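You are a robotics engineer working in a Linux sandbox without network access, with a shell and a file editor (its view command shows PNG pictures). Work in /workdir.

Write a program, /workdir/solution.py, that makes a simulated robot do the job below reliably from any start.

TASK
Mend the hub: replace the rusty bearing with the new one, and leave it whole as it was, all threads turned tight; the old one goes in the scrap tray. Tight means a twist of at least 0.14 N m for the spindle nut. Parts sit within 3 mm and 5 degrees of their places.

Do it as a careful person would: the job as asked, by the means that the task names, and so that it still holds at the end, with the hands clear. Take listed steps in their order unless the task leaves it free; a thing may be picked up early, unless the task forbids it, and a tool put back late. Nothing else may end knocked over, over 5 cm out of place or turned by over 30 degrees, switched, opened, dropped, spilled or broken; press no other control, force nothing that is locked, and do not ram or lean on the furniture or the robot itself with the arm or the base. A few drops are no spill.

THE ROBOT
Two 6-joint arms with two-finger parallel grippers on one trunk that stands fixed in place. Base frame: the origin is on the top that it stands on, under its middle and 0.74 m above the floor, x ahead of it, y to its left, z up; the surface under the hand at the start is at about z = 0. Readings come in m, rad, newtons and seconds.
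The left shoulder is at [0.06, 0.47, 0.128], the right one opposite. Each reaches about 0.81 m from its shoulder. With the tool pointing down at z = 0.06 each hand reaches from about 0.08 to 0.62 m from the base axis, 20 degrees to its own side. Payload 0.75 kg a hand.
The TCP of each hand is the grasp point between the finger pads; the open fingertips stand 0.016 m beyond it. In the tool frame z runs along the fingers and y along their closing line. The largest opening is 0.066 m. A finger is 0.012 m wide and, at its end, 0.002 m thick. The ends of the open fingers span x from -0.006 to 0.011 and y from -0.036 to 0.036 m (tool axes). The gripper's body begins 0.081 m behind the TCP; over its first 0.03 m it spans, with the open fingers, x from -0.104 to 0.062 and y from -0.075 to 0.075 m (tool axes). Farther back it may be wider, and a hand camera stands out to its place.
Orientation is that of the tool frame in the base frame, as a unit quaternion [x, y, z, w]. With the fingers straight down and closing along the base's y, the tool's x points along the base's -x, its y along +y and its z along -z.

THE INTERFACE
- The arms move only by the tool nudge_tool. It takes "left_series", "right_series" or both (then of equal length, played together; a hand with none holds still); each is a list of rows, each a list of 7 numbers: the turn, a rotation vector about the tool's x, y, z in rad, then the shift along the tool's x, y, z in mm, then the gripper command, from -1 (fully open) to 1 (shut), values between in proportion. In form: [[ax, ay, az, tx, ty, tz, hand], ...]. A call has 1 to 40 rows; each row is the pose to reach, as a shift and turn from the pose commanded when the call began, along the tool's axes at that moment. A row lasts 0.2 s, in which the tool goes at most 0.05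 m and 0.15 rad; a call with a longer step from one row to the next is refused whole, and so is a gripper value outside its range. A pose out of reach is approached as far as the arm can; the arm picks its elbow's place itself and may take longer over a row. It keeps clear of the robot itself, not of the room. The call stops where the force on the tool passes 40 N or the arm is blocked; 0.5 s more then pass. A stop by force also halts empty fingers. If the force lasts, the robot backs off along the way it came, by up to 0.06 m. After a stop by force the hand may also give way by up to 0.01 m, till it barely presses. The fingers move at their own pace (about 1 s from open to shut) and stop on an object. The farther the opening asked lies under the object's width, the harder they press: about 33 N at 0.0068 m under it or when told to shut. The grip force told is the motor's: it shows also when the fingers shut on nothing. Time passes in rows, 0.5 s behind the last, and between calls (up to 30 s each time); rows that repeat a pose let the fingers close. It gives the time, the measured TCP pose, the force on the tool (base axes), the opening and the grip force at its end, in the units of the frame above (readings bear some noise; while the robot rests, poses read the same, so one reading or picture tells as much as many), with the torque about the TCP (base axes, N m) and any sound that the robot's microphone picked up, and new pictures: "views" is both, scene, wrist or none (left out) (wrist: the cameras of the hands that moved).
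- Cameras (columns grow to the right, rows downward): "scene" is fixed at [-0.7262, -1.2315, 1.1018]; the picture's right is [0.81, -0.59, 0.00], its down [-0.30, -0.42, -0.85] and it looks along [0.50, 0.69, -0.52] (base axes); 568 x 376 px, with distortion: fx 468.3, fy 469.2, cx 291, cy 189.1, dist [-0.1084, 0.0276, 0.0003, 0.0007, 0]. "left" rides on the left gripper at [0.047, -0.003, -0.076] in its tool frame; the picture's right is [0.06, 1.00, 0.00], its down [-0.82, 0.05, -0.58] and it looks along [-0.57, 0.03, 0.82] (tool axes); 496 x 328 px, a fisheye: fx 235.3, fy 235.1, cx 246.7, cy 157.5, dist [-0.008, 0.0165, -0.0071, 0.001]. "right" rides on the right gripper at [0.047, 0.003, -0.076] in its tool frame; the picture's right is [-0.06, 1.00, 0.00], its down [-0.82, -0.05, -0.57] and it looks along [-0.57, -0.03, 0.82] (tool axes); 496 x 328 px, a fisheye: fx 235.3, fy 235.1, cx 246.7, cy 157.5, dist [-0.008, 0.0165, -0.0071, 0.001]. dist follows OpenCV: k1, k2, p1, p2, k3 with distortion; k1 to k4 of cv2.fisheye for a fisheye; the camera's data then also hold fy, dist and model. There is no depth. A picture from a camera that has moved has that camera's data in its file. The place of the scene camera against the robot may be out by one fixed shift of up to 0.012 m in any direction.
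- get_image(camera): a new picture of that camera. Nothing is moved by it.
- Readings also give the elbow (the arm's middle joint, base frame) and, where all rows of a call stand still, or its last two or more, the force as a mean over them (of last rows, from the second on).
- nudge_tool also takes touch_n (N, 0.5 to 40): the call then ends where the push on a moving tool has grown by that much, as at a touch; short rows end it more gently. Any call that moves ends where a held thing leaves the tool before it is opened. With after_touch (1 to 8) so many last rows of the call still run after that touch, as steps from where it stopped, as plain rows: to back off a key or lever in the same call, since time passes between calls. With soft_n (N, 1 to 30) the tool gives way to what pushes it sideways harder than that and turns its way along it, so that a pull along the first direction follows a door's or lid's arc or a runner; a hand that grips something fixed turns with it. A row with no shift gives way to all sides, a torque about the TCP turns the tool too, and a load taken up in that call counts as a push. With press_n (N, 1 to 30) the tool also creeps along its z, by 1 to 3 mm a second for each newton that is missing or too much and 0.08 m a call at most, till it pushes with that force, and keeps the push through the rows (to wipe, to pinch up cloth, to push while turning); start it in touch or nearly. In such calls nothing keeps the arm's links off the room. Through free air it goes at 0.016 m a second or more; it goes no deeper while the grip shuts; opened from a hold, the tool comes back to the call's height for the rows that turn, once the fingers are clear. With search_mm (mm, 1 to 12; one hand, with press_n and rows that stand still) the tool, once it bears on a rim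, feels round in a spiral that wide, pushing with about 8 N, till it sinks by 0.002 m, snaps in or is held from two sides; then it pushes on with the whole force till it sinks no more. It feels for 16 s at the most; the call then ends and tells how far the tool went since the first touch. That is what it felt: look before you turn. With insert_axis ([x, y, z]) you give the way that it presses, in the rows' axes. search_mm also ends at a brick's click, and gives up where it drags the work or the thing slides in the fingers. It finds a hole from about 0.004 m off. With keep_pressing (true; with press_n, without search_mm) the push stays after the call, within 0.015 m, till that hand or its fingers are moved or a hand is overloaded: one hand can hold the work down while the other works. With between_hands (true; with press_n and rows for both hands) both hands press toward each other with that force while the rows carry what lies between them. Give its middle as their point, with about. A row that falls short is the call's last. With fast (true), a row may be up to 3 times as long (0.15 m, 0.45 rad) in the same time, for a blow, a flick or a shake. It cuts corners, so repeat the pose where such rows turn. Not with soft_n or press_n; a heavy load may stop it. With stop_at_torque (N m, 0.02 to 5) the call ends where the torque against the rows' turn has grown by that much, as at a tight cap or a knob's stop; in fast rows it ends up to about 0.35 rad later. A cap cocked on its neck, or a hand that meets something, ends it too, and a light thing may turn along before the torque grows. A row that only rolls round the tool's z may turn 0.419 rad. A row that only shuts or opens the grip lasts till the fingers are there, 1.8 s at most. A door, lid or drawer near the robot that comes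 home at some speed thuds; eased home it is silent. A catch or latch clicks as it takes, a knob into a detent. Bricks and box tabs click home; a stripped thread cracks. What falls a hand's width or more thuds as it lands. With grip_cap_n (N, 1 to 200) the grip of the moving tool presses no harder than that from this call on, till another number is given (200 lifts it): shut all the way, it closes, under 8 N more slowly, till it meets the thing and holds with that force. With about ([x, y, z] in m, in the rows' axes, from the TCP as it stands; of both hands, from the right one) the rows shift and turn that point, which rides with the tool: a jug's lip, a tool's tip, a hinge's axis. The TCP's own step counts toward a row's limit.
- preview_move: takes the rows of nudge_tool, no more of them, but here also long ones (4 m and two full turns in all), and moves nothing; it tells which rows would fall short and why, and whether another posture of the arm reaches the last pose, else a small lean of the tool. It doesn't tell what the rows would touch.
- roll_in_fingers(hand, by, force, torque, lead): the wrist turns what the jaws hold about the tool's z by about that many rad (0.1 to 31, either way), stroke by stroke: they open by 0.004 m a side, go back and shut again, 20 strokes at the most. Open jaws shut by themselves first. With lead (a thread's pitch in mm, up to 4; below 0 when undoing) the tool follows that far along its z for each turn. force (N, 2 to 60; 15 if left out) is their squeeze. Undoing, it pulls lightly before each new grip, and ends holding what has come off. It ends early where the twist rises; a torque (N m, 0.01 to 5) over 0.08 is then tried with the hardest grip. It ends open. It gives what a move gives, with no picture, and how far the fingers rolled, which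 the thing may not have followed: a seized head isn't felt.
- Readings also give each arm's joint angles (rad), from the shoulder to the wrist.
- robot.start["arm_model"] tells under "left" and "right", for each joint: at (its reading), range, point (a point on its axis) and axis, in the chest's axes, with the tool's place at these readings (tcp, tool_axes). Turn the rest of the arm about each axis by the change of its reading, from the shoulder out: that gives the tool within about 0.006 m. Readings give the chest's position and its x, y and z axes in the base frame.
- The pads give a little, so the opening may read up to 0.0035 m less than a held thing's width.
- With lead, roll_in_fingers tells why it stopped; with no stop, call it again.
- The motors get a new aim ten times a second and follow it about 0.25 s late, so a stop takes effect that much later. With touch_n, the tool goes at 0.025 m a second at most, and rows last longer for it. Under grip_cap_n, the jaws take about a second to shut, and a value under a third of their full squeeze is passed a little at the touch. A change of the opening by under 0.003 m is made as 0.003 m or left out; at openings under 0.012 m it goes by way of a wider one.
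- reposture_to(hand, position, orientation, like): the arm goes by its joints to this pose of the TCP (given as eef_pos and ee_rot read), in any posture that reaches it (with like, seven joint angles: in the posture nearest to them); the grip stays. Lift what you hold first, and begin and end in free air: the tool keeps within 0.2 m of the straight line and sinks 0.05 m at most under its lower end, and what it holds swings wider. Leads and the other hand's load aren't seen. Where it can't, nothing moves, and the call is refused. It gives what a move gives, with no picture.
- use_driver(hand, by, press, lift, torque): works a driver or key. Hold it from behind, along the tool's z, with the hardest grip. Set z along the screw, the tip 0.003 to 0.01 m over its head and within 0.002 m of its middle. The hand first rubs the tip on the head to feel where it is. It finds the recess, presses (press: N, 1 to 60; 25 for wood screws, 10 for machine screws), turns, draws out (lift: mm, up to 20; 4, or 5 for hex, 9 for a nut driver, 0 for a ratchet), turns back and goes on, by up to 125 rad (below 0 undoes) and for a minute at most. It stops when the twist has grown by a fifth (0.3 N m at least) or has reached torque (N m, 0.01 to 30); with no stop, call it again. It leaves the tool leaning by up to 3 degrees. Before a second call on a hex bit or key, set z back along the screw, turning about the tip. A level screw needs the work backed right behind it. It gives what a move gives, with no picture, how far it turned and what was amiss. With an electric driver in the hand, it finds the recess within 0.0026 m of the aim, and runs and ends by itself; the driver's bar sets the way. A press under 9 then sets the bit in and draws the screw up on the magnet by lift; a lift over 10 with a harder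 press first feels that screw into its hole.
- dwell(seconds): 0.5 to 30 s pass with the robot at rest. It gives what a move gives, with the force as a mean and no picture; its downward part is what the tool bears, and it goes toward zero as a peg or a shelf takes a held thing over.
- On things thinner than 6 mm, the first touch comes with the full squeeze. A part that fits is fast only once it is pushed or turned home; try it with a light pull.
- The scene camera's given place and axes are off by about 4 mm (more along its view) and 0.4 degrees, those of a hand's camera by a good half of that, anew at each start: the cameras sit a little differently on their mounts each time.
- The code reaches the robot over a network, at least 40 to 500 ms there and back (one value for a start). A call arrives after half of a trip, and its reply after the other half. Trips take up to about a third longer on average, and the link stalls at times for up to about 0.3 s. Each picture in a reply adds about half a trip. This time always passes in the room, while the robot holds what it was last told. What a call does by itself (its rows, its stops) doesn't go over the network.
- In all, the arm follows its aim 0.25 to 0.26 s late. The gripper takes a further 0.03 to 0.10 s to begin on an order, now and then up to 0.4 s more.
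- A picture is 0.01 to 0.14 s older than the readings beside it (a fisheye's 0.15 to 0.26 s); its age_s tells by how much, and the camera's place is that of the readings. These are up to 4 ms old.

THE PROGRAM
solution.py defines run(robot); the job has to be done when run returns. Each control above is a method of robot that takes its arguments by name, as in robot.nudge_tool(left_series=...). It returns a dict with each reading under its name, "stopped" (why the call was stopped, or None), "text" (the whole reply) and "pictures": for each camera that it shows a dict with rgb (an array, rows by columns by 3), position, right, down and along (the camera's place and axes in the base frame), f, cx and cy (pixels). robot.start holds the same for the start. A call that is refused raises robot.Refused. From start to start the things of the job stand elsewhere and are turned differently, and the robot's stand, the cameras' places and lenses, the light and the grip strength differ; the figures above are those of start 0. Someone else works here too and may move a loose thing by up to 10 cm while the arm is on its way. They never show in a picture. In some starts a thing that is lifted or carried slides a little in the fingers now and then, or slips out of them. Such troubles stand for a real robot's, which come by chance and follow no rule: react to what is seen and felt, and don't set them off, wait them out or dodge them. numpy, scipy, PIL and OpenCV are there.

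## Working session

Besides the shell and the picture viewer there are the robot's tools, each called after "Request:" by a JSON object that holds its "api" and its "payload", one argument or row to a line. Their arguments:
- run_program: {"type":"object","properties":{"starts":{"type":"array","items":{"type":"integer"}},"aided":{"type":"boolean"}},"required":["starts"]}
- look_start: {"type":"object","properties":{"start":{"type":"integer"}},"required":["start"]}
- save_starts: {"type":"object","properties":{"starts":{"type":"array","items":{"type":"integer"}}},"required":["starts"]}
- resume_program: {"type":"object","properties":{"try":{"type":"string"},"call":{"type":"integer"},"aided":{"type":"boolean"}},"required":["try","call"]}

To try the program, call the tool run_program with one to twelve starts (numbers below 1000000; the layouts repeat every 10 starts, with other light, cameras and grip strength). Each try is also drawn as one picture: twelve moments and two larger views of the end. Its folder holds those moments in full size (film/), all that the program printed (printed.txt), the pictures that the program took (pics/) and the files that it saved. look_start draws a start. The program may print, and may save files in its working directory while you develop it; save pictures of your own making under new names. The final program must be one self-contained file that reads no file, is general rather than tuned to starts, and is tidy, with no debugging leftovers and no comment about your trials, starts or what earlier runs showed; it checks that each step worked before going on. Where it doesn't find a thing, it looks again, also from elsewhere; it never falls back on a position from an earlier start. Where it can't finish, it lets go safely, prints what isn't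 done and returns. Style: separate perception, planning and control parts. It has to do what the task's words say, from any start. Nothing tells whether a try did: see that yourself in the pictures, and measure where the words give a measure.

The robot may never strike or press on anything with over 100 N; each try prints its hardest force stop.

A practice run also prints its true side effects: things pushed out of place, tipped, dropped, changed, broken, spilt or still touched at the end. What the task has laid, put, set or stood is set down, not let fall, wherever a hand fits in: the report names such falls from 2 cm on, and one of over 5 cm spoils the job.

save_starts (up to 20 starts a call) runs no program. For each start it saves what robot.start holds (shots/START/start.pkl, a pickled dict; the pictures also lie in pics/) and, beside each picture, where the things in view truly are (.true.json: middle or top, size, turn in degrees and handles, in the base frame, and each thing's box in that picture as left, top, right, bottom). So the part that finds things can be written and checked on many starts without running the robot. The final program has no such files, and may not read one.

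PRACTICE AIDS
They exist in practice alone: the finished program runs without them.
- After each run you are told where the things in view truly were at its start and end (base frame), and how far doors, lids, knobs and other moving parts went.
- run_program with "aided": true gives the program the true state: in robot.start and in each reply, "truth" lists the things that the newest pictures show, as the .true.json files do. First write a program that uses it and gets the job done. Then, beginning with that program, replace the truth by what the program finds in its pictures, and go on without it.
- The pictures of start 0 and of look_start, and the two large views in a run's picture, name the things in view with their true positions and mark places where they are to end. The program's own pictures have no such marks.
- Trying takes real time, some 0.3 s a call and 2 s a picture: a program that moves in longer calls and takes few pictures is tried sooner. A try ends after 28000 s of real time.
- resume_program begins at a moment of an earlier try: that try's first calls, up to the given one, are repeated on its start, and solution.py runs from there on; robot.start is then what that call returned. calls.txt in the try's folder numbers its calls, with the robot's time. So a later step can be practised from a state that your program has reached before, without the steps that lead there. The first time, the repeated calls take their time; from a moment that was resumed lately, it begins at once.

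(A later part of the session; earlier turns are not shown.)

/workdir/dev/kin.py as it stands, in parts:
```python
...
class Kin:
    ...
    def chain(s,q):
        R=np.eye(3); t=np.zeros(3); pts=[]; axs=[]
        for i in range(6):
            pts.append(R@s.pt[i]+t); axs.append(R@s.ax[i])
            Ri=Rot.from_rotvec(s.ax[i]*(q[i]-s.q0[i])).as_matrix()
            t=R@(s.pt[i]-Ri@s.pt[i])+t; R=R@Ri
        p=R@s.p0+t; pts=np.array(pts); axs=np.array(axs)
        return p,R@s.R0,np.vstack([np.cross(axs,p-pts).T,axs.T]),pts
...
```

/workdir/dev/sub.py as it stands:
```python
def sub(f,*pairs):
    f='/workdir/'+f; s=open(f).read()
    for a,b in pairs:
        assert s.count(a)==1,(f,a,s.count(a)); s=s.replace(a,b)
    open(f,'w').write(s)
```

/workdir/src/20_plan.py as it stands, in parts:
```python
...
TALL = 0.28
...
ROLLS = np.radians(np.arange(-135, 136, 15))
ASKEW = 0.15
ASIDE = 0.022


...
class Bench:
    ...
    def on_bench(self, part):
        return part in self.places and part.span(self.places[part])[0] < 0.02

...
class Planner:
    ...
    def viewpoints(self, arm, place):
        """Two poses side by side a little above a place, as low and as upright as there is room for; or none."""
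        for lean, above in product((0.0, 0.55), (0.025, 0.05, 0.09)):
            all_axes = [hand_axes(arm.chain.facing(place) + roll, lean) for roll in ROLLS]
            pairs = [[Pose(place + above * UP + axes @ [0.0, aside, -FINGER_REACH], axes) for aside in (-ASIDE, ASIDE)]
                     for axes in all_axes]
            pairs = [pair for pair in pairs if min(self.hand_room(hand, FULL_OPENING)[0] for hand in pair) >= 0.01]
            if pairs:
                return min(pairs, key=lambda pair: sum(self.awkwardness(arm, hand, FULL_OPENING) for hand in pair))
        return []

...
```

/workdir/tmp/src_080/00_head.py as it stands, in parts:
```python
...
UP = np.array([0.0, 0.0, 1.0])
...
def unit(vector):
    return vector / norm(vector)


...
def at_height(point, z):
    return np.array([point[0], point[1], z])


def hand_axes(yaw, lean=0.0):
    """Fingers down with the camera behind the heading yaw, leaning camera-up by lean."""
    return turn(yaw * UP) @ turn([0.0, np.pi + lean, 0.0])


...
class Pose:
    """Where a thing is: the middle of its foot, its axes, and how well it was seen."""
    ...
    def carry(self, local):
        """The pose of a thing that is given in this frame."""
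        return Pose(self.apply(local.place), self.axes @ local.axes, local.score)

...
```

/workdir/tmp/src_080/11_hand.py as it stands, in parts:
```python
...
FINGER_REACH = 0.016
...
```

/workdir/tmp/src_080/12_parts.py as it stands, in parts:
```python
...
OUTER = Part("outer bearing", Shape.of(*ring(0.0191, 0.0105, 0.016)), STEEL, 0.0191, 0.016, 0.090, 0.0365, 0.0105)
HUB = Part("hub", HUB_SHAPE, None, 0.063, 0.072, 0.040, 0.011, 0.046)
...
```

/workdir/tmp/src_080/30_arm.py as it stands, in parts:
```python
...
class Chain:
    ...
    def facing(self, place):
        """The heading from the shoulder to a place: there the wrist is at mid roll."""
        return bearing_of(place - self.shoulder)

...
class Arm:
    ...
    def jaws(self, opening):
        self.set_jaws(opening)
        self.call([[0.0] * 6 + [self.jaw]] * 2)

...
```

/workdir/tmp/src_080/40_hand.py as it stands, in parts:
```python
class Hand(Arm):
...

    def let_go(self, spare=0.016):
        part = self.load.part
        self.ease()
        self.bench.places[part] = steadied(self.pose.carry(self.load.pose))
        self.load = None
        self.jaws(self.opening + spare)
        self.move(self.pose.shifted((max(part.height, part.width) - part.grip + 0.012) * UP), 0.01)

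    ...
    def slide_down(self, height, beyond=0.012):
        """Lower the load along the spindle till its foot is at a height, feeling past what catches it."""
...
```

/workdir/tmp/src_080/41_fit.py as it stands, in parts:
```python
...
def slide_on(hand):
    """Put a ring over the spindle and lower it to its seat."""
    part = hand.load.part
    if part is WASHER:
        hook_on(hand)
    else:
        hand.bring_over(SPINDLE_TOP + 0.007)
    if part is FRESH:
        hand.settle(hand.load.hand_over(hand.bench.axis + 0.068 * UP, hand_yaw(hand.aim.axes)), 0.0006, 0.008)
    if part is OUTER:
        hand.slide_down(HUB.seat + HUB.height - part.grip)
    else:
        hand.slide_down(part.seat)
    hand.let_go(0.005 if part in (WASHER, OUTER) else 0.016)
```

View /workdir/tmp/m.png

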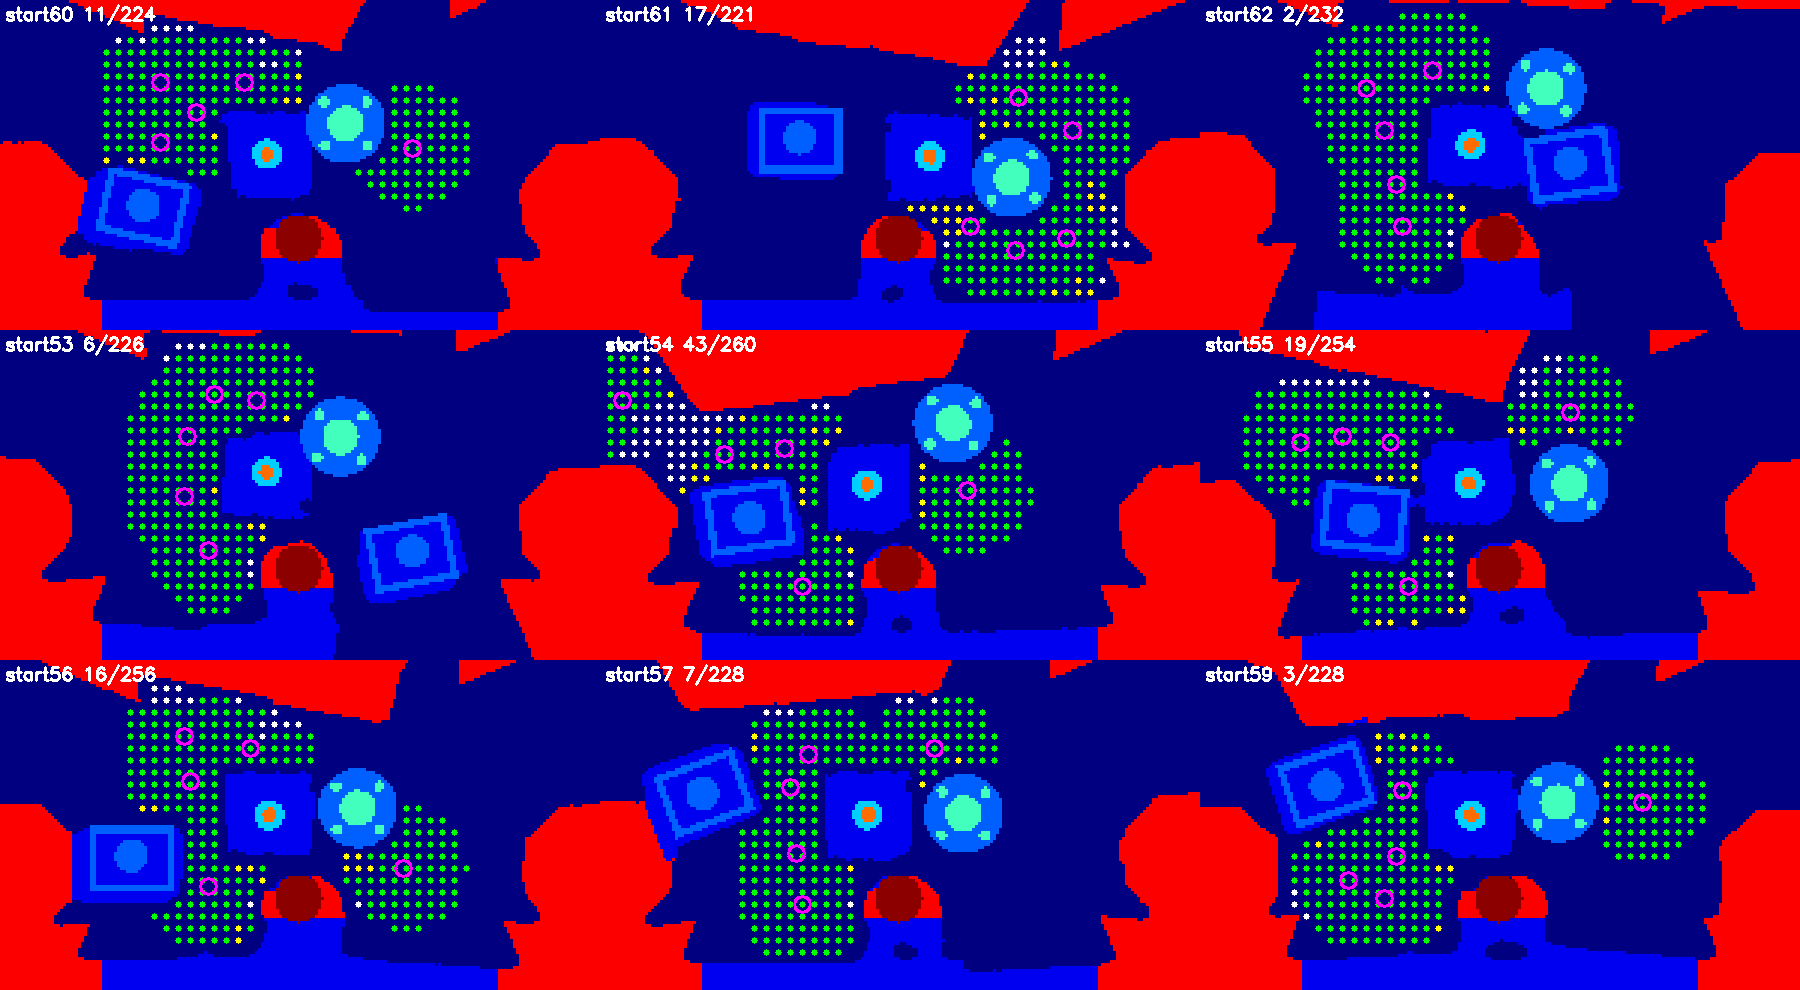

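```bash
cd /workdir && python3 - <<'EOF'
import sys; sys.path.insert(0,'dev')
from sub import sub
sub('src/20_plan.py',('''        """Two poses side by side a little above a place, as low and as upright as there is room for; or none."""
        for lean, above in product((0.0, 0.55), (0.025, 0.05, 0.09)):
            all_axes = [hand_axes(arm.chain.facing(place) + roll, lean) for roll in ROLLS]
            pairs = [[Pose(place + above * UP + axes @ [0.0, aside, -FINGER_REACH], axes) for aside in (-ASIDE, ASIDE)]
                     for axes in all_axes]
''','''        """Two poses side by side a little above a place, as near and as upright as there is room for; or none."""
        for back, lean, above in product((0.0, 0.04, 0.08), (0.0, 0.55), (0.025, 0.05, 0.09)):
            all_axes = [hand_axes(arm.chain.facing(place) + roll, lean) for roll in ROLLS]
            pairs = [[Pose(place + above * UP + back * unit(at_height(axes[:, 0], 0.0))
                           + axes @ [0.0, aside, -FINGER_REACH], axes) for aside in (-ASIDE, ASIDE)]
                     for axes in all_axes]
'''))
EOF
time python3 tmp/p3.py; awk '/=== step 15/,/=== step 17/' runs/080_start54/trace.txt | grep -v "^ *[0-9]* *\.\.\? " | cut -c1-170 | sed -n 22,100p
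```

```text
 499    > thread_outer
 501    > put_down 0.05176
 509    < put_down True
 514   > remember
 514    > survey
 518     W four-stud hub [0.141, 0.05, 0.076] tilt 0 yaw -82.0 was [0.139, 0.051, 0.137] -87.0
 518     W small outer bearing [0.14, 0.051, 0.118] tilt 1 yaw -87.0 was [0.14, 0.049, 0.159] -87.0
 524    < survey (   )
=== step 16 after call 524 fit the outer bearing
 524  > mount outer bearing
 524   > confirm left outer bearing
 524    > see_seat left outer bearing
 529     ~ fit pic 529 P([141.1  52.7   0.2] tilt 0.5 yaw -0 s0.38) 
 529     ~ fit pic 529 P([139.6  52.3  89.5] tilt 0.1 yaw -0 s0.25) uter bearing d[ -0.4   1.3 -20.5] t1 y-87.0
 529    < see_seat P([139.6  52.3  89.5] tilt 0.1 yaw -0 s0.25)
 529    > locate outer bearing
 529     > examine outer bearing (P([139.7  52.6  90. ] tilt 0.0 yaw 0 s0.00) P([138.1  52.6  93.6] til 0.01 0.005
 534      ~ fit pic 534 P([140.8  52.5  -0.2] tilt 0.1 yaw 1 s0.41) 
 539      ~ fit pic 539 P([139.   52.6  -0. ] tilt 0.3 yaw -2 s0.42) 
 539      ~ fit_twice pic 539 P([140.4  52.9 109.8] tilt 0.1 yaw -0 s0.48) uter bearing d[ 0.4  1.9 -0.2] t1 y-87.0
 539     < examine P([140.4  52.9 109.8] tilt 0.1 yaw -0 s0.48)
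 539 Mishap: the outer bearing is not in its place.
 539  > recover outer bearing
 541   > locate outer bearing
 541    > examine outer bearing (P([139.7  52.6  90. ] tilt 0.0 yaw 0 s0.00) P([138.1  52.6  93.6] til 0.01 0.005
 546     ~ fit pic 546 P([141.3  52.4  -0.2] tilt 0.3 yaw -1 s0.43) 
 551     ~ fit pic 551 P([139.2  52.4  -0. ] tilt 0.3 yaw -3 s0.42) 
 551     ~ fit_twice pic 551 P([140.1  52.9 109.4] tilt 0.1 yaw -0 s0.48) uter bearing d[ 0.1  1.9 -0.6] t1 y-87.0
 551    < examine P([140.1  52.9 109.4] tilt 0.1 yaw -0 s0.48)
 551  > mount outer bearing
 551   > fetch outer bearing
 551    > take outer bearing
 551     > reach_for outer bearing
 551      > grasp left outer bearing P([140.1  52.9 109.4] tilt 0.0 yaw -0 s0.48) 0.0562 ()
 551      < grasp (-1.381 0)
 556      ~ fit pic 556 P([140.7  52.2   0. ] tilt 0.3 yaw -1 s0.37) 
 556      ~ fit pic 556 P([140.3  53.4 110. ] tilt 0.1 yaw -0 s0.59) uter bearing d[0.3 2.4 0. ] t1 y-87.0
 558      ~ fit pic 558 P([141.1  52.9   0.1] tilt 0.5 yaw -1 s0.38) 
 558      ~ fit pic 558 P([140.4  54.  110.6] tilt 0.0 yaw 0 s0.46) uter bearing d[0.4 3.  0.6] t1 y-87.0
 559     < reach_for P([140.4  54.  110.6] tilt 0.0 yaw 0 s0.46)
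 560     > draw_up
 564      > gauge
 565       W small outer bearing [0.141, 0.05, 0.141] tilt 3 yaw -90.0 was [0.14, 0.051, 0.118] -87.0
 565       ~ fit_held pic 565 P([140.9  54.  134.6] tilt 0.3 yaw -0 s0.47) uter bearing d[-0.1  4.   1.6] t3 y-90.0
 565    > park
 565     > set_down [280.0, 460.0, 0.0]
 574      > let_go
 577    > take outer bearing
 577     > reach_for outer bearing
 577      > grasp left outer bearing P([281.2 460.4   2.9] tilt 0.0 yaw -179 s0.00) 0.0562 ()
 577      < grasp (1.789 0)
 579      W small outer bearing [0.283, 0.463, 0.008] tilt 0 yaw 90.0 was [0.141, 0.05, 0.141] -90.0
 579      ~ fit pic 579 P([281.  462.1  -3.3] tilt 0.1 yaw -179 s0.65) uter bearing d[-2.  -0.9 -3.3] t0 y90.0
 582      ~ fit pic 582 P([280.7 462.9  -1.4] tilt 0.2 yaw -179 s0.69) uter bearing d[-2.3 -0.1 -1.4] t0 y90.0
 583     < reach_for P([280.7 462.9  -1.4] tilt 0.2 yaw -179 s0.69)
 584     > draw_up
 585      > gauge
 586       W small outer bearing [0.282, 0.463, 0.027] tilt 0 yaw 89.0 was [0.283, 0.463, 0.008] 90.0
 586       ~ fit_held pic 586 P([278.8 463.3  17.9] tilt 0.4 yaw -179 s0.80) uter bearing d[-3.2  0.3 -1.1] t0 y89.0
 586   < fetch left
 586   > slide_on
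 586    > bring_over 0.131
 590     > gauge
 591      W small outer bearing [0.138, 0.051, 0.143] tilt 0 yaw -93.0 was [0.282, 0.463, 0.027] 89.0
 591      ~ fit_held pic 591 P([138.6  51.5 132.6] tilt 0.1 yaw -1 s0.54) uter bearing d[ 0.6  0.5 -2.4] t0 y-93.0
 595    > slide_down 0.1015
 607    > let_go 0.005
 610   > confirm left outer bearing
 610    > see_seat left outer bearing
 612     W four-stud hub [0.141, 0.05, 0.105] tilt 3 yaw -82.0 was [0.141, 0.05, 0.076] -82.0
 612     W small outer bearing [0.14, 0.051, 0.127] tilt 3 yaw -90.0 was [0.138, 0.051, 0.143] -93.0
 612     ~ fit pic 612 P([141.9  48.8  -0.2] tilt 0.2 yaw -0 s0.13) 
 612     ~ fit pic 612 P([138.5  55.6  89.9] tilt 0.1 yaw 0 s0.17) our-stud hub d[-2.5  5.6 20.9] t3 y-82.0
 612    < see_seat P([138.5  55.6  89.9] tilt 0.1 yaw 0 s0.17)
 612    > locate outer bearing
 612     > examine outer bearing (P([139.7  52.6  90. ] tilt 0.0 yaw 0 s0.00) P([138.1  52.6  93.6] til 0.01 0.005
 617      W four-stud hub [0.14, 0.051, 0.076] tilt 0 yaw -52.0 was [0.141, 0.05, 0.105] -82.0
 617      W small outer bearing [0.135, 0.058, 0.124] tilt 48 yaw -116.0 was [0.14, 0.051, 0.127] -90.0
 617      ~ fit pic 617 P([139.4  52.9  -0. ] tilt 0.2 yaw 0 s0.38) 
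real	0m29.160s
user	0m55.337s
sys	0m0.197s
```

View /workdir/tmp/m.png

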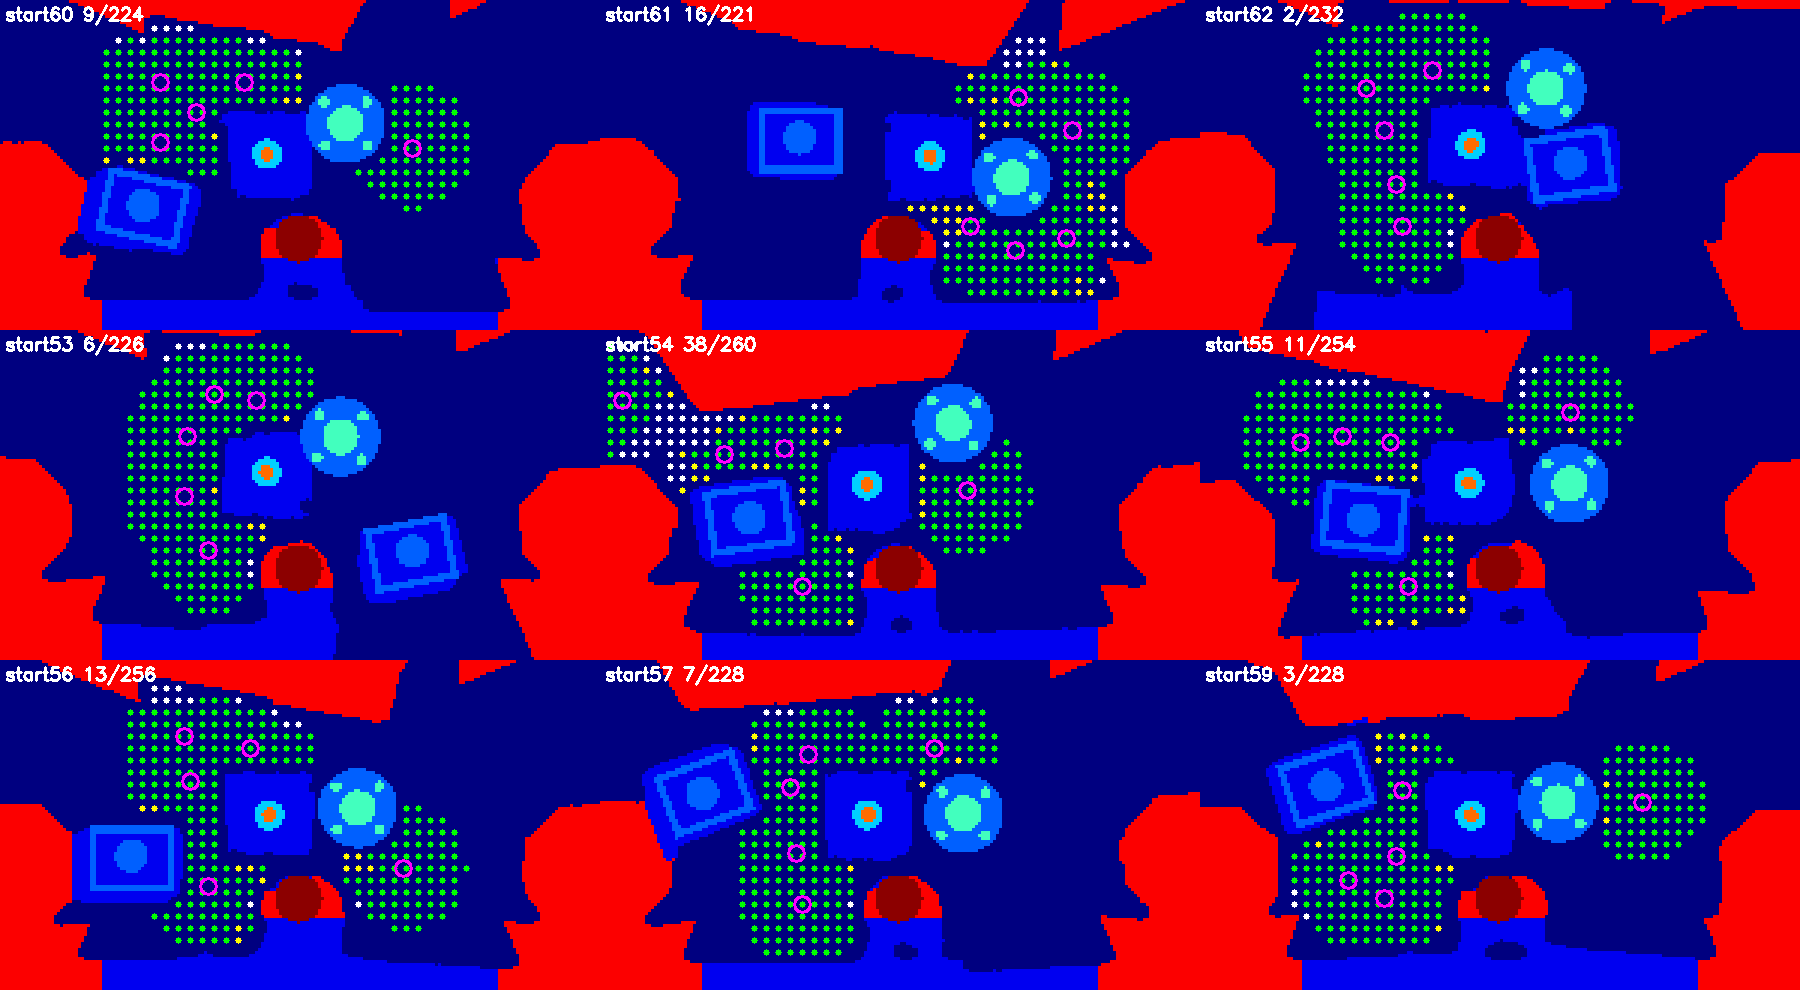

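```bash
cd /workdir && python3 - <<'EOF'
import sys; sys.path.insert(0,'dev')
from sub import sub
sub('src/20_plan.py',('''        """Two poses side by side a little above a place, as near and as upright as there is room for; or none."""
        for back, lean, above in product((0.0, 0.04, 0.08), (0.0, 0.55), (0.025, 0.05, 0.09)):
            all_axes = [hand_axes(arm.chain.facing(place) + roll, lean) for roll in ROLLS]
            pairs = [[Pose(place + above * UP + back * unit(at_height(axes[:, 0], 0.0))
                           + axes @ [0.0, aside, -FINGER_REACH], axes) for aside in (-ASIDE, ASIDE)]
                     for axes in all_axes]
''','''        """Two poses a little above a place, as near and as upright as there is room for; or none."""
        for shifts, lean, above in product(STANCES, (0.0, 0.55), (0.025, 0.05, 0.09)):
            pairs = [[Pose(place + above * UP + hand_axes(yaw) @ shift, hand_axes(yaw, lean)).carry(FROM_TIPS)
                      for shift in shifts] for yaw in arm.chain.facing(place) + ROLLS]
'''),('''ASIDE = 0.022
''','''FROM_TIPS = Pose(-FINGER_REACH * UP)
STANCES = ([0, -0.022, 0], [0, 0.022, 0]), ([0, 0, 0], [0.04, 0, 0]), ([0.06, 0, 0], [0.1, 0, 0])
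'''))
EOF
time python3 tmp/p3.py; sed -n '/^ 595    > slide_down/,/^ 612 .*W/p' runs/080_start54/trace.txt | cut -c1-170; cat src/11_hand.py
```

```text
 595    > slide_down 0.1015
 596       .. l [140.   50.4 152.7] off[ 0.2 -0.2 -1. ] F[ 0. -3.  5.] Tz0.01 w0.0358
 597       .. l [139.8  51.1 150.2] off[-0.   0.5 -0.5] F[ 0. -3.  5.] Tz0.00 w0.0358
 598       .. l [139.8  50.4 147.4] off[-0.  -0.2 -0.3] F[ 1. -3.  6.] Tz0.01 w0.0358
 599       .. l [140.   50.4 144.8] off[ 0.2 -0.2  0.1] F[ 1. -5.  7.] Tz0.00 w0.0358
 600       .. l [140.3  49.8 142.5] off[ 0.5 -0.8  0.8] F[ 1. -4.  5.] Tz-0.02 w0.0358
 601       .. l [140.3  49.8 139.3] off[ 0.5 -0.8  0.6] F[ 0. -4.  4.] Tz0.01 w0.0358
 602       .. l [140.4  49.9 135.5] off[ 0.6 -0.7 -0.2] F[ 0. -6.  6.] Tz0.01 w0.0358
 603       .. l [140.5  49.9 133.7] off[ 0.7 -0.7  1. ] F[ 0. -5.  5.] Tz0.01 w0.0358
 604       .. l [140.7  49.9 130.5] off[ 0.9 -0.7  0.8] F[ 1. -5.  6.] Tz0.03 w0.0358
 605       .. l [141.   49.5 128.4] off[ 1.2 -1.1  1.7] F[ 2. -6. 10.] Tz0.03 w0.0358
 606       .. l [141.1  49.5 126.8] off[ 1.3 -1.1  3.1] F[ 2. -5.  7.] Tz0.02 w0.0358
 607       .. l [141.1  49.5 124.8] off[ 1.3 -1.1  4.1] F[ 2. -7. 15.] Tz-0.04 w0.0358
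 607     . lower n12 True l [141.1  49.5 124.8] off[ 1.3 -1.1  4.1] F[ 2. -7. 15.] Tz-0.04 w0.0358
 607    > let_go 0.005
 609     . jaws n1  l [141.1  49.5 125. ] off[0.  0.  0.2] F[ 0. -5.  4.] Tz-0.02 w0.0362
 610   > confirm left outer bearing
 610    > see_seat left outer bearing
 611     . settle n1  l [140.9  51.  154.6] off[ 0.8  0.9 -5.4] F[  1.  -1. -23.] Tz0.03 w0.0368
 612     W four-stud hub [0.141, 0.05, 0.105] tilt 3 yaw -82.0 was [0.141, 0.05, 0.076] -82.0


FULL_OPENING = 0.066
WRIST_BEHIND = 0.2
FINGER_REACH = 0.016
FINGER_MIDDLE = 0.0025


def fingertip_shape(opening):
    """The outline of both fingertips in the tool frame."""
    lines = []
    for side in (-1, 1):
        y = side * opening / 2
        lines += [line([0.0076, y, 0.016], [-0.0015, y, 0.016], 8),
                  line([-0.0015, y, 0.014], [-0.0107, y + side * 0.0027, -0.009], 12),
                  line([0.0089, y + side * 0.001, 0.016], [0.0133, y + side * 0.0142, -0.009], 16)]
    return Shape.of(*lines)


def finger_outlines(opening):
    """Closed outlines in the tool frame that cover the fingers in a hand's picture."""
    outline = np.array([[0.008, 0.0, 0.016], [0.017, 0.025, -0.029], [0.024, 0.06, -0.035],
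                        [0.0, 0.12, -0.07], [-0.06, 0.008, -0.085], [-0.0107, 0.0027, -0.009],
                        [-0.0015, 0.0, 0.016]]) + [0.0, opening / 2, 0.0]
    return outline, outline * [1, -1, 1]


def calibrate_mount(picture, mount, opening):
    """The camera's true place on the hand, from where it sees the fingertips."""
    view, shape = View(picture, mount), fingertip_shape(opening)
    origin, spread = Pose(np.zeros(3)), np.r_[[0.003] * 3, [0.0] * 3]
    best = best_of(refine(view, shape, rough, spread, origin) for rough in search(view, shape, origin, 0.008, 0.007))
    return Pose(mount.place - best.place, mount.axes, best.score)
real	0m35.367s
user	1m7.344s
sys	0m0.211s
```

View /workdir/tmp/m.png

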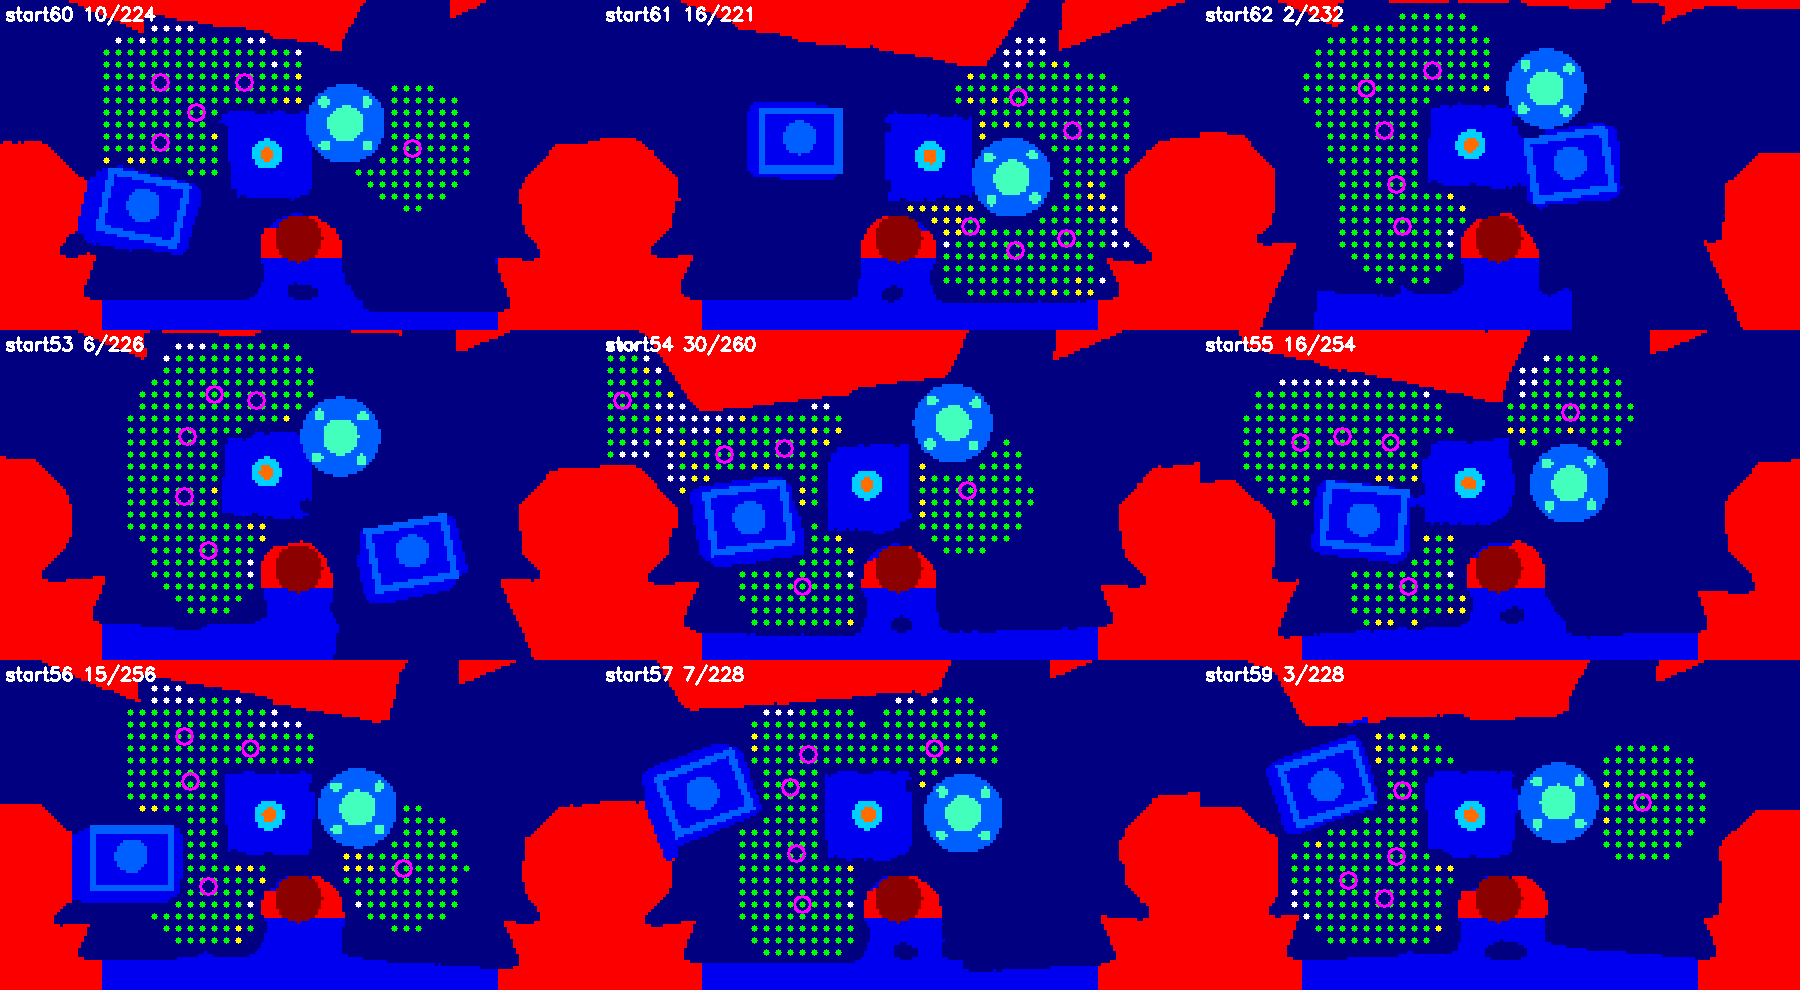

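```bash
cd /workdir && python3 - <<'EOF'
import sys; sys.path.insert(0,'dev')
from sub import sub
sub('src/20_plan.py',('''        """Two poses a little above a place, as near and as upright as there is room for; or none."""
        for shifts, lean, above in product(STANCES, (0.0, 0.55), (0.025, 0.05, 0.09)):
            pairs = [[Pose(place + above * UP + hand_axes(yaw) @ shift, hand_axes(yaw, lean)).carry(FROM_TIPS)
                      for shift in shifts] for yaw in arm.chain.facing(place) + ROLLS]
''','''        """Two poses side by side above a place, as low and as upright as there is room for; or none."""
        for lean, above in (*product((0.0, 0.55), (0.025, 0.05, 0.09)), (0.55, TALL + 0.012 - place[2])):
            all_axes = [hand_axes(arm.chain.facing(place) + roll, lean) for roll in ROLLS]
            pairs = [[Pose(place + above * UP + axes @ [0.0, aside, -FINGER_REACH], axes) for aside in (-ASIDE, ASIDE)]
                     for axes in all_axes]
'''),('''FROM_TIPS = Pose(-FINGER_REACH * UP)
STANCES = ([0, -0.022, 0], [0, 0.022, 0]), ([0, 0, 0], [0.04, 0, 0]), ([0.06, 0, 0], [0.1, 0, 0])
''','''ASIDE = 0.022
'''))
sub('src/41_fit.py',('''        hand.slide_down(HUB.seat + HUB.height - part.grip)
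''','''        hand.slide_down(HUB.seat + HUB.height + 0.0025 - part.grip, 0.0)
'''))
sub('src/40_hand.py',('''    def let_go(self, spare=0.016):
        part = self.load.part
''','''    def let_go(self, spare=0.016):
        """Open and rise. Fingers that the hub's bore keeps from opening draw in again, or they would lift it."""
        part, width = self.load.part, self.opening
'''),('''        self.jaws(self.opening + spare)
''','''        self.jaws(width + spare)
        if part is OUTER and self.opening < width + 0.002 and not self.bench.on_bench(part):
            self.jaws(width - 0.004)
'''))
EOF
time python3 tmp/p3.py; sed -n '/^ 617      W four/,/=== step 17/p' runs/080_start54/trace.txt | grep -v "^ *[0-9]* *\.\.\? " | grep -v "~ fit pic" | cut -c1-170 | head -70
```

```text
 617      W four-stud hub [0.14, 0.051, 0.076] tilt 0 yaw -52.0 was [0.141, 0.05, 0.105] -82.0
 617      W small outer bearing [0.135, 0.058, 0.124] tilt 48 yaw -116.0 was [0.14, 0.051, 0.127] -90.0
 622      ~ fit_twice pic 622 P([134.3  60.8 109.9] tilt 0.1 yaw 0 s0.34) uter bearing d[-0.7  2.8 -6.1] t48 y-116.0
 622     < examine P([134.3  60.8 109.9] tilt 0.1 yaw 0 s0.34)
 622     > see_seat left outer bearing
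 627     < see_seat P([137.   51.7  89.3] tilt 0.2 yaw -0 s0.29)
 627     > see_studs
 629      ~ fit_hub pic 629 P([139.2  53.5  40. ] tilt 0.1 yaw 81 s0.51) new bearing d[-0.8  3.5 -5. ] t0 y92.0 | our-stud hub d[-0.8  2.5  0. ] t0 y-52.0
 629     > survey
 639     < survey (   )
 639     ~ find_upright pic 639 P([107.5 303.9   0. ] tilt 0.0 yaw 0 s0.30) 
 639     > find_changes (   ) outer bearing arr
 639     < find_changes ([80.0, 60.0, 0.0] [195.0, 35.0, 0.0] [145.0, 100.0, 0.0] [190.0, 75.0, 0.0])
 639     > examine outer bearing (P([80. 60.  0.] tilt 0.0 yaw 0 s0.00)) 0.02 0.012
 649      ~ fit_twice pic 649 P([89.1 76.7 -1. ] tilt 0.0 yaw -0 s0.14) 
 649     < examine P([89.1 76.7 -1. ] tilt 0.0 yaw -0 s0.14)
 649     > examine outer bearing (P([195.  35.   0.] tilt 0.0 yaw 0 s0.00)) 0.02 0.012
 659      ~ fit_twice pic 659 P([189.7  12.2  -0.1] tilt 0.0 yaw 0 s-0.33) 
 659     < examine P([189.7  12.2  -0.1] tilt 0.0 yaw 0 s-0.33)
 659     > examine outer bearing (P([145. 100.   0.] tilt 0.0 yaw 0 s0.00)) 0.02 0.012
 671      W small outer bearing [0.136, 0.056, 0.124] tilt 42 yaw -118.0 was [0.135, 0.058, 0.124] -116.0
 671      ~ fit_twice pic 671 P([160.1 116.6   0.2] tilt 0.0 yaw 0 s0.06) 
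 671     < examine P([160.1 116.6   0.2] tilt 0.0 yaw 0 s0.06)
 671     > examine outer bearing (P([190.  75.   0.] tilt 0.0 yaw 0 s0.00)) 0.02 0.012
 681      ~ fit_twice pic 681 P([191.1  93.1  -0.6] tilt 0.1 yaw 0 s-0.32) 
 681     < examine P([191.1  93.1  -0.6] tilt 0.1 yaw 0 s-0.32)
 681     > examine outer bearing (P([107.5 303.9   0. ] tilt 0.0 yaw 0 s0.00)) 0.02 0.012
 691      ~ fit_twice pic 691 P([117.7 311.9  -0.1] tilt 0.1 yaw -0 s-0.33) 
 691     < examine P([117.7 311.9  -0.1] tilt 0.1 yaw -0 s-0.33)
 691     > examine outer bearing (P([112.9  90.   72. ] tilt 0.0 yaw 0 s0.00)) 0.02 0.012
 701      ~ fit_twice pic 701 P([117.4 104.8  72.7] tilt 0.1 yaw 0 s0.13) 
 701     < examine P([117.4 104.8  72.7] tilt 0.1 yaw 0 s0.13)
 701     > examine outer bearing (P([102.3  25.8  72. ] tilt 0.0 yaw 0 s0.00)) 0.02 0.012
 706      W small outer bearing [0.134, 0.056, 0.123] tilt 50 yaw -121.0 was [0.136, 0.056, 0.124] -118.0
 711      ~ fit_twice pic 711 P([106.5   8.4  70.8] tilt 0.0 yaw -0 s0.10) 
 711     < examine P([106.5   8.4  70.8] tilt 0.0 yaw -0 s0.10)
 711     > examine outer bearing (P([166.5  15.2  72. ] tilt 0.0 yaw 0 s0.00)) 0.02 0.012
 721      ~ fit_twice pic 721 P([145.7  13.9  72.5] tilt 0.1 yaw 0 s0.11) 
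 721     < examine P([145.7  13.9  72.5] tilt 0.1 yaw 0 s0.11)
 721     > examine outer bearing (P([177.1  79.4  72. ] tilt 0.0 yaw 0 s0.00)) 0.02 0.012
 731      ~ fit_twice pic 731 P([169.   92.   71.8] tilt 0.0 yaw -0 s0.11) 
 731     < examine P([169.   92.   71.8] tilt 0.0 yaw -0 s0.11)
 731 Mishap: the outer bearing is not to be seen.
 731  > recover outer bearing
 734   > locate outer bearing
 734    > examine outer bearing (P([139.7  52.6  90. ] tilt 0.0 yaw 0 s0.00) P([138.1  52.6  93.6] til 0.01 0.005
 744     ~ fit_twice pic 744 P([138.2  55.1 112.9] tilt 46.1 yaw 125 s0.43) uter bearing d[ 4.2 -0.9 -2.1] t51 y-123.0
 744    < examine P([138.2  55.1 112.9] tilt 46.1 yaw 125 s0.43)
 744    > see_seat left outer bearing
 749    < see_seat P([136.3  50.2  90.1] tilt 0.1 yaw -0 s0.30)
 749    > see_studs
 751     ~ fit_hub pic 751 P([139.4  53.5  40.1] tilt 0.3 yaw 81 s0.53) new bearing d[-0.6  3.5 -4.9] t0 y92.0 | our-stud hub d[-0.6  2.5  0.1] t0 y-52.0
 751    > survey
 761    < survey (   )
 761    ~ find_upright pic 761 P([-41.2 147.2   0. ] tilt 0.0 yaw 0 s0.40) d grease cap d[-10.2 -10.8  -0.5] t0 y-13.0
 761    > find_changes (   ) outer bearing arr
 761    < find_changes ([80.0, 55.0, 0.0] [195.0, 40.0, 0.0] [190.0, 75.0, 0.0] [145.0, 100.0, 0.0])
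 761    > examine outer bearing (P([80. 55.  0.] tilt 0.0 yaw 0 s0.00)) 0.02 0.012
 771     ~ fit_twice pic 771 P([90.4 73.7 -0. ] tilt 0.0 yaw 0 s0.04) 
 771    < examine P([90.4 73.7 -0. ] tilt 0.0 yaw 0 s0.04)
 771    > examine outer bearing (P([195.  40.   0.] tilt 0.0 yaw 0 s0.00)) 0.02 0.012
 781     ~ fit_twice pic 781 P([194.5  20.2   0.8] tilt 0.1 yaw 0 s-0.26) 
 781    < examine P([194.5  20.2   0.8] tilt 0.1 yaw 0 s-0.26)
 781    > examine outer bearing (P([190.  75.   0.] tilt 0.0 yaw 0 s0.00)) 0.02 0.012
 791     ~ fit_twice pic 791 P([190.8  79.9  -0.4] tilt 0.0 yaw -0 s-0.39) 
 791    < examine P([190.8  79.9  -0.4] tilt 0.0 yaw -0 s-0.39)
 791    > examine outer bearing (P([145. 100.   0.] tilt 0.0 yaw 0 s0.00)) 0.02 0.012
 801     W small outer bearing [0.136, 0.055, 0.124] tilt 44 yaw -124.0 was [0.134, 0.056, 0.123] -121.0
 801     ~ fit_twice pic 801 P([165.  118.9  -0.6] tilt 0.1 yaw -0 s0.13) 
 801    < examine P([165.  118.9  -0.6] tilt 0.1 yaw -0 s0.13)
real	0m28.992s
user	0m55.659s
sys	0m0.268s
```

```bash
cd /workdir && ls && wc -l src/*.py && ls runs 2>/dev/null | tail -5; ls -d */ 
```

```text
dev
pics
runs
shots
solution.py
src
start0
tmp
trace.txt
   108 src/00_head.py
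   249 src/10_view.py
    33 src/11_hand.py
   117 src/12_parts.py
   200 src/13_find.py
   315 src/20_plan.py
   289 src/30_arm.py
   220 src/40_hand.py
   127 src/41_fit.py
   187 src/42_hub.py
   191 src/43_scout.py
   180 src/50_job.py
  2216 total
080_start58
080_start59
080_start60
080_start61
080_start62
dev/
pics/
runs/
shots/
src/
start0/
tmp/
```

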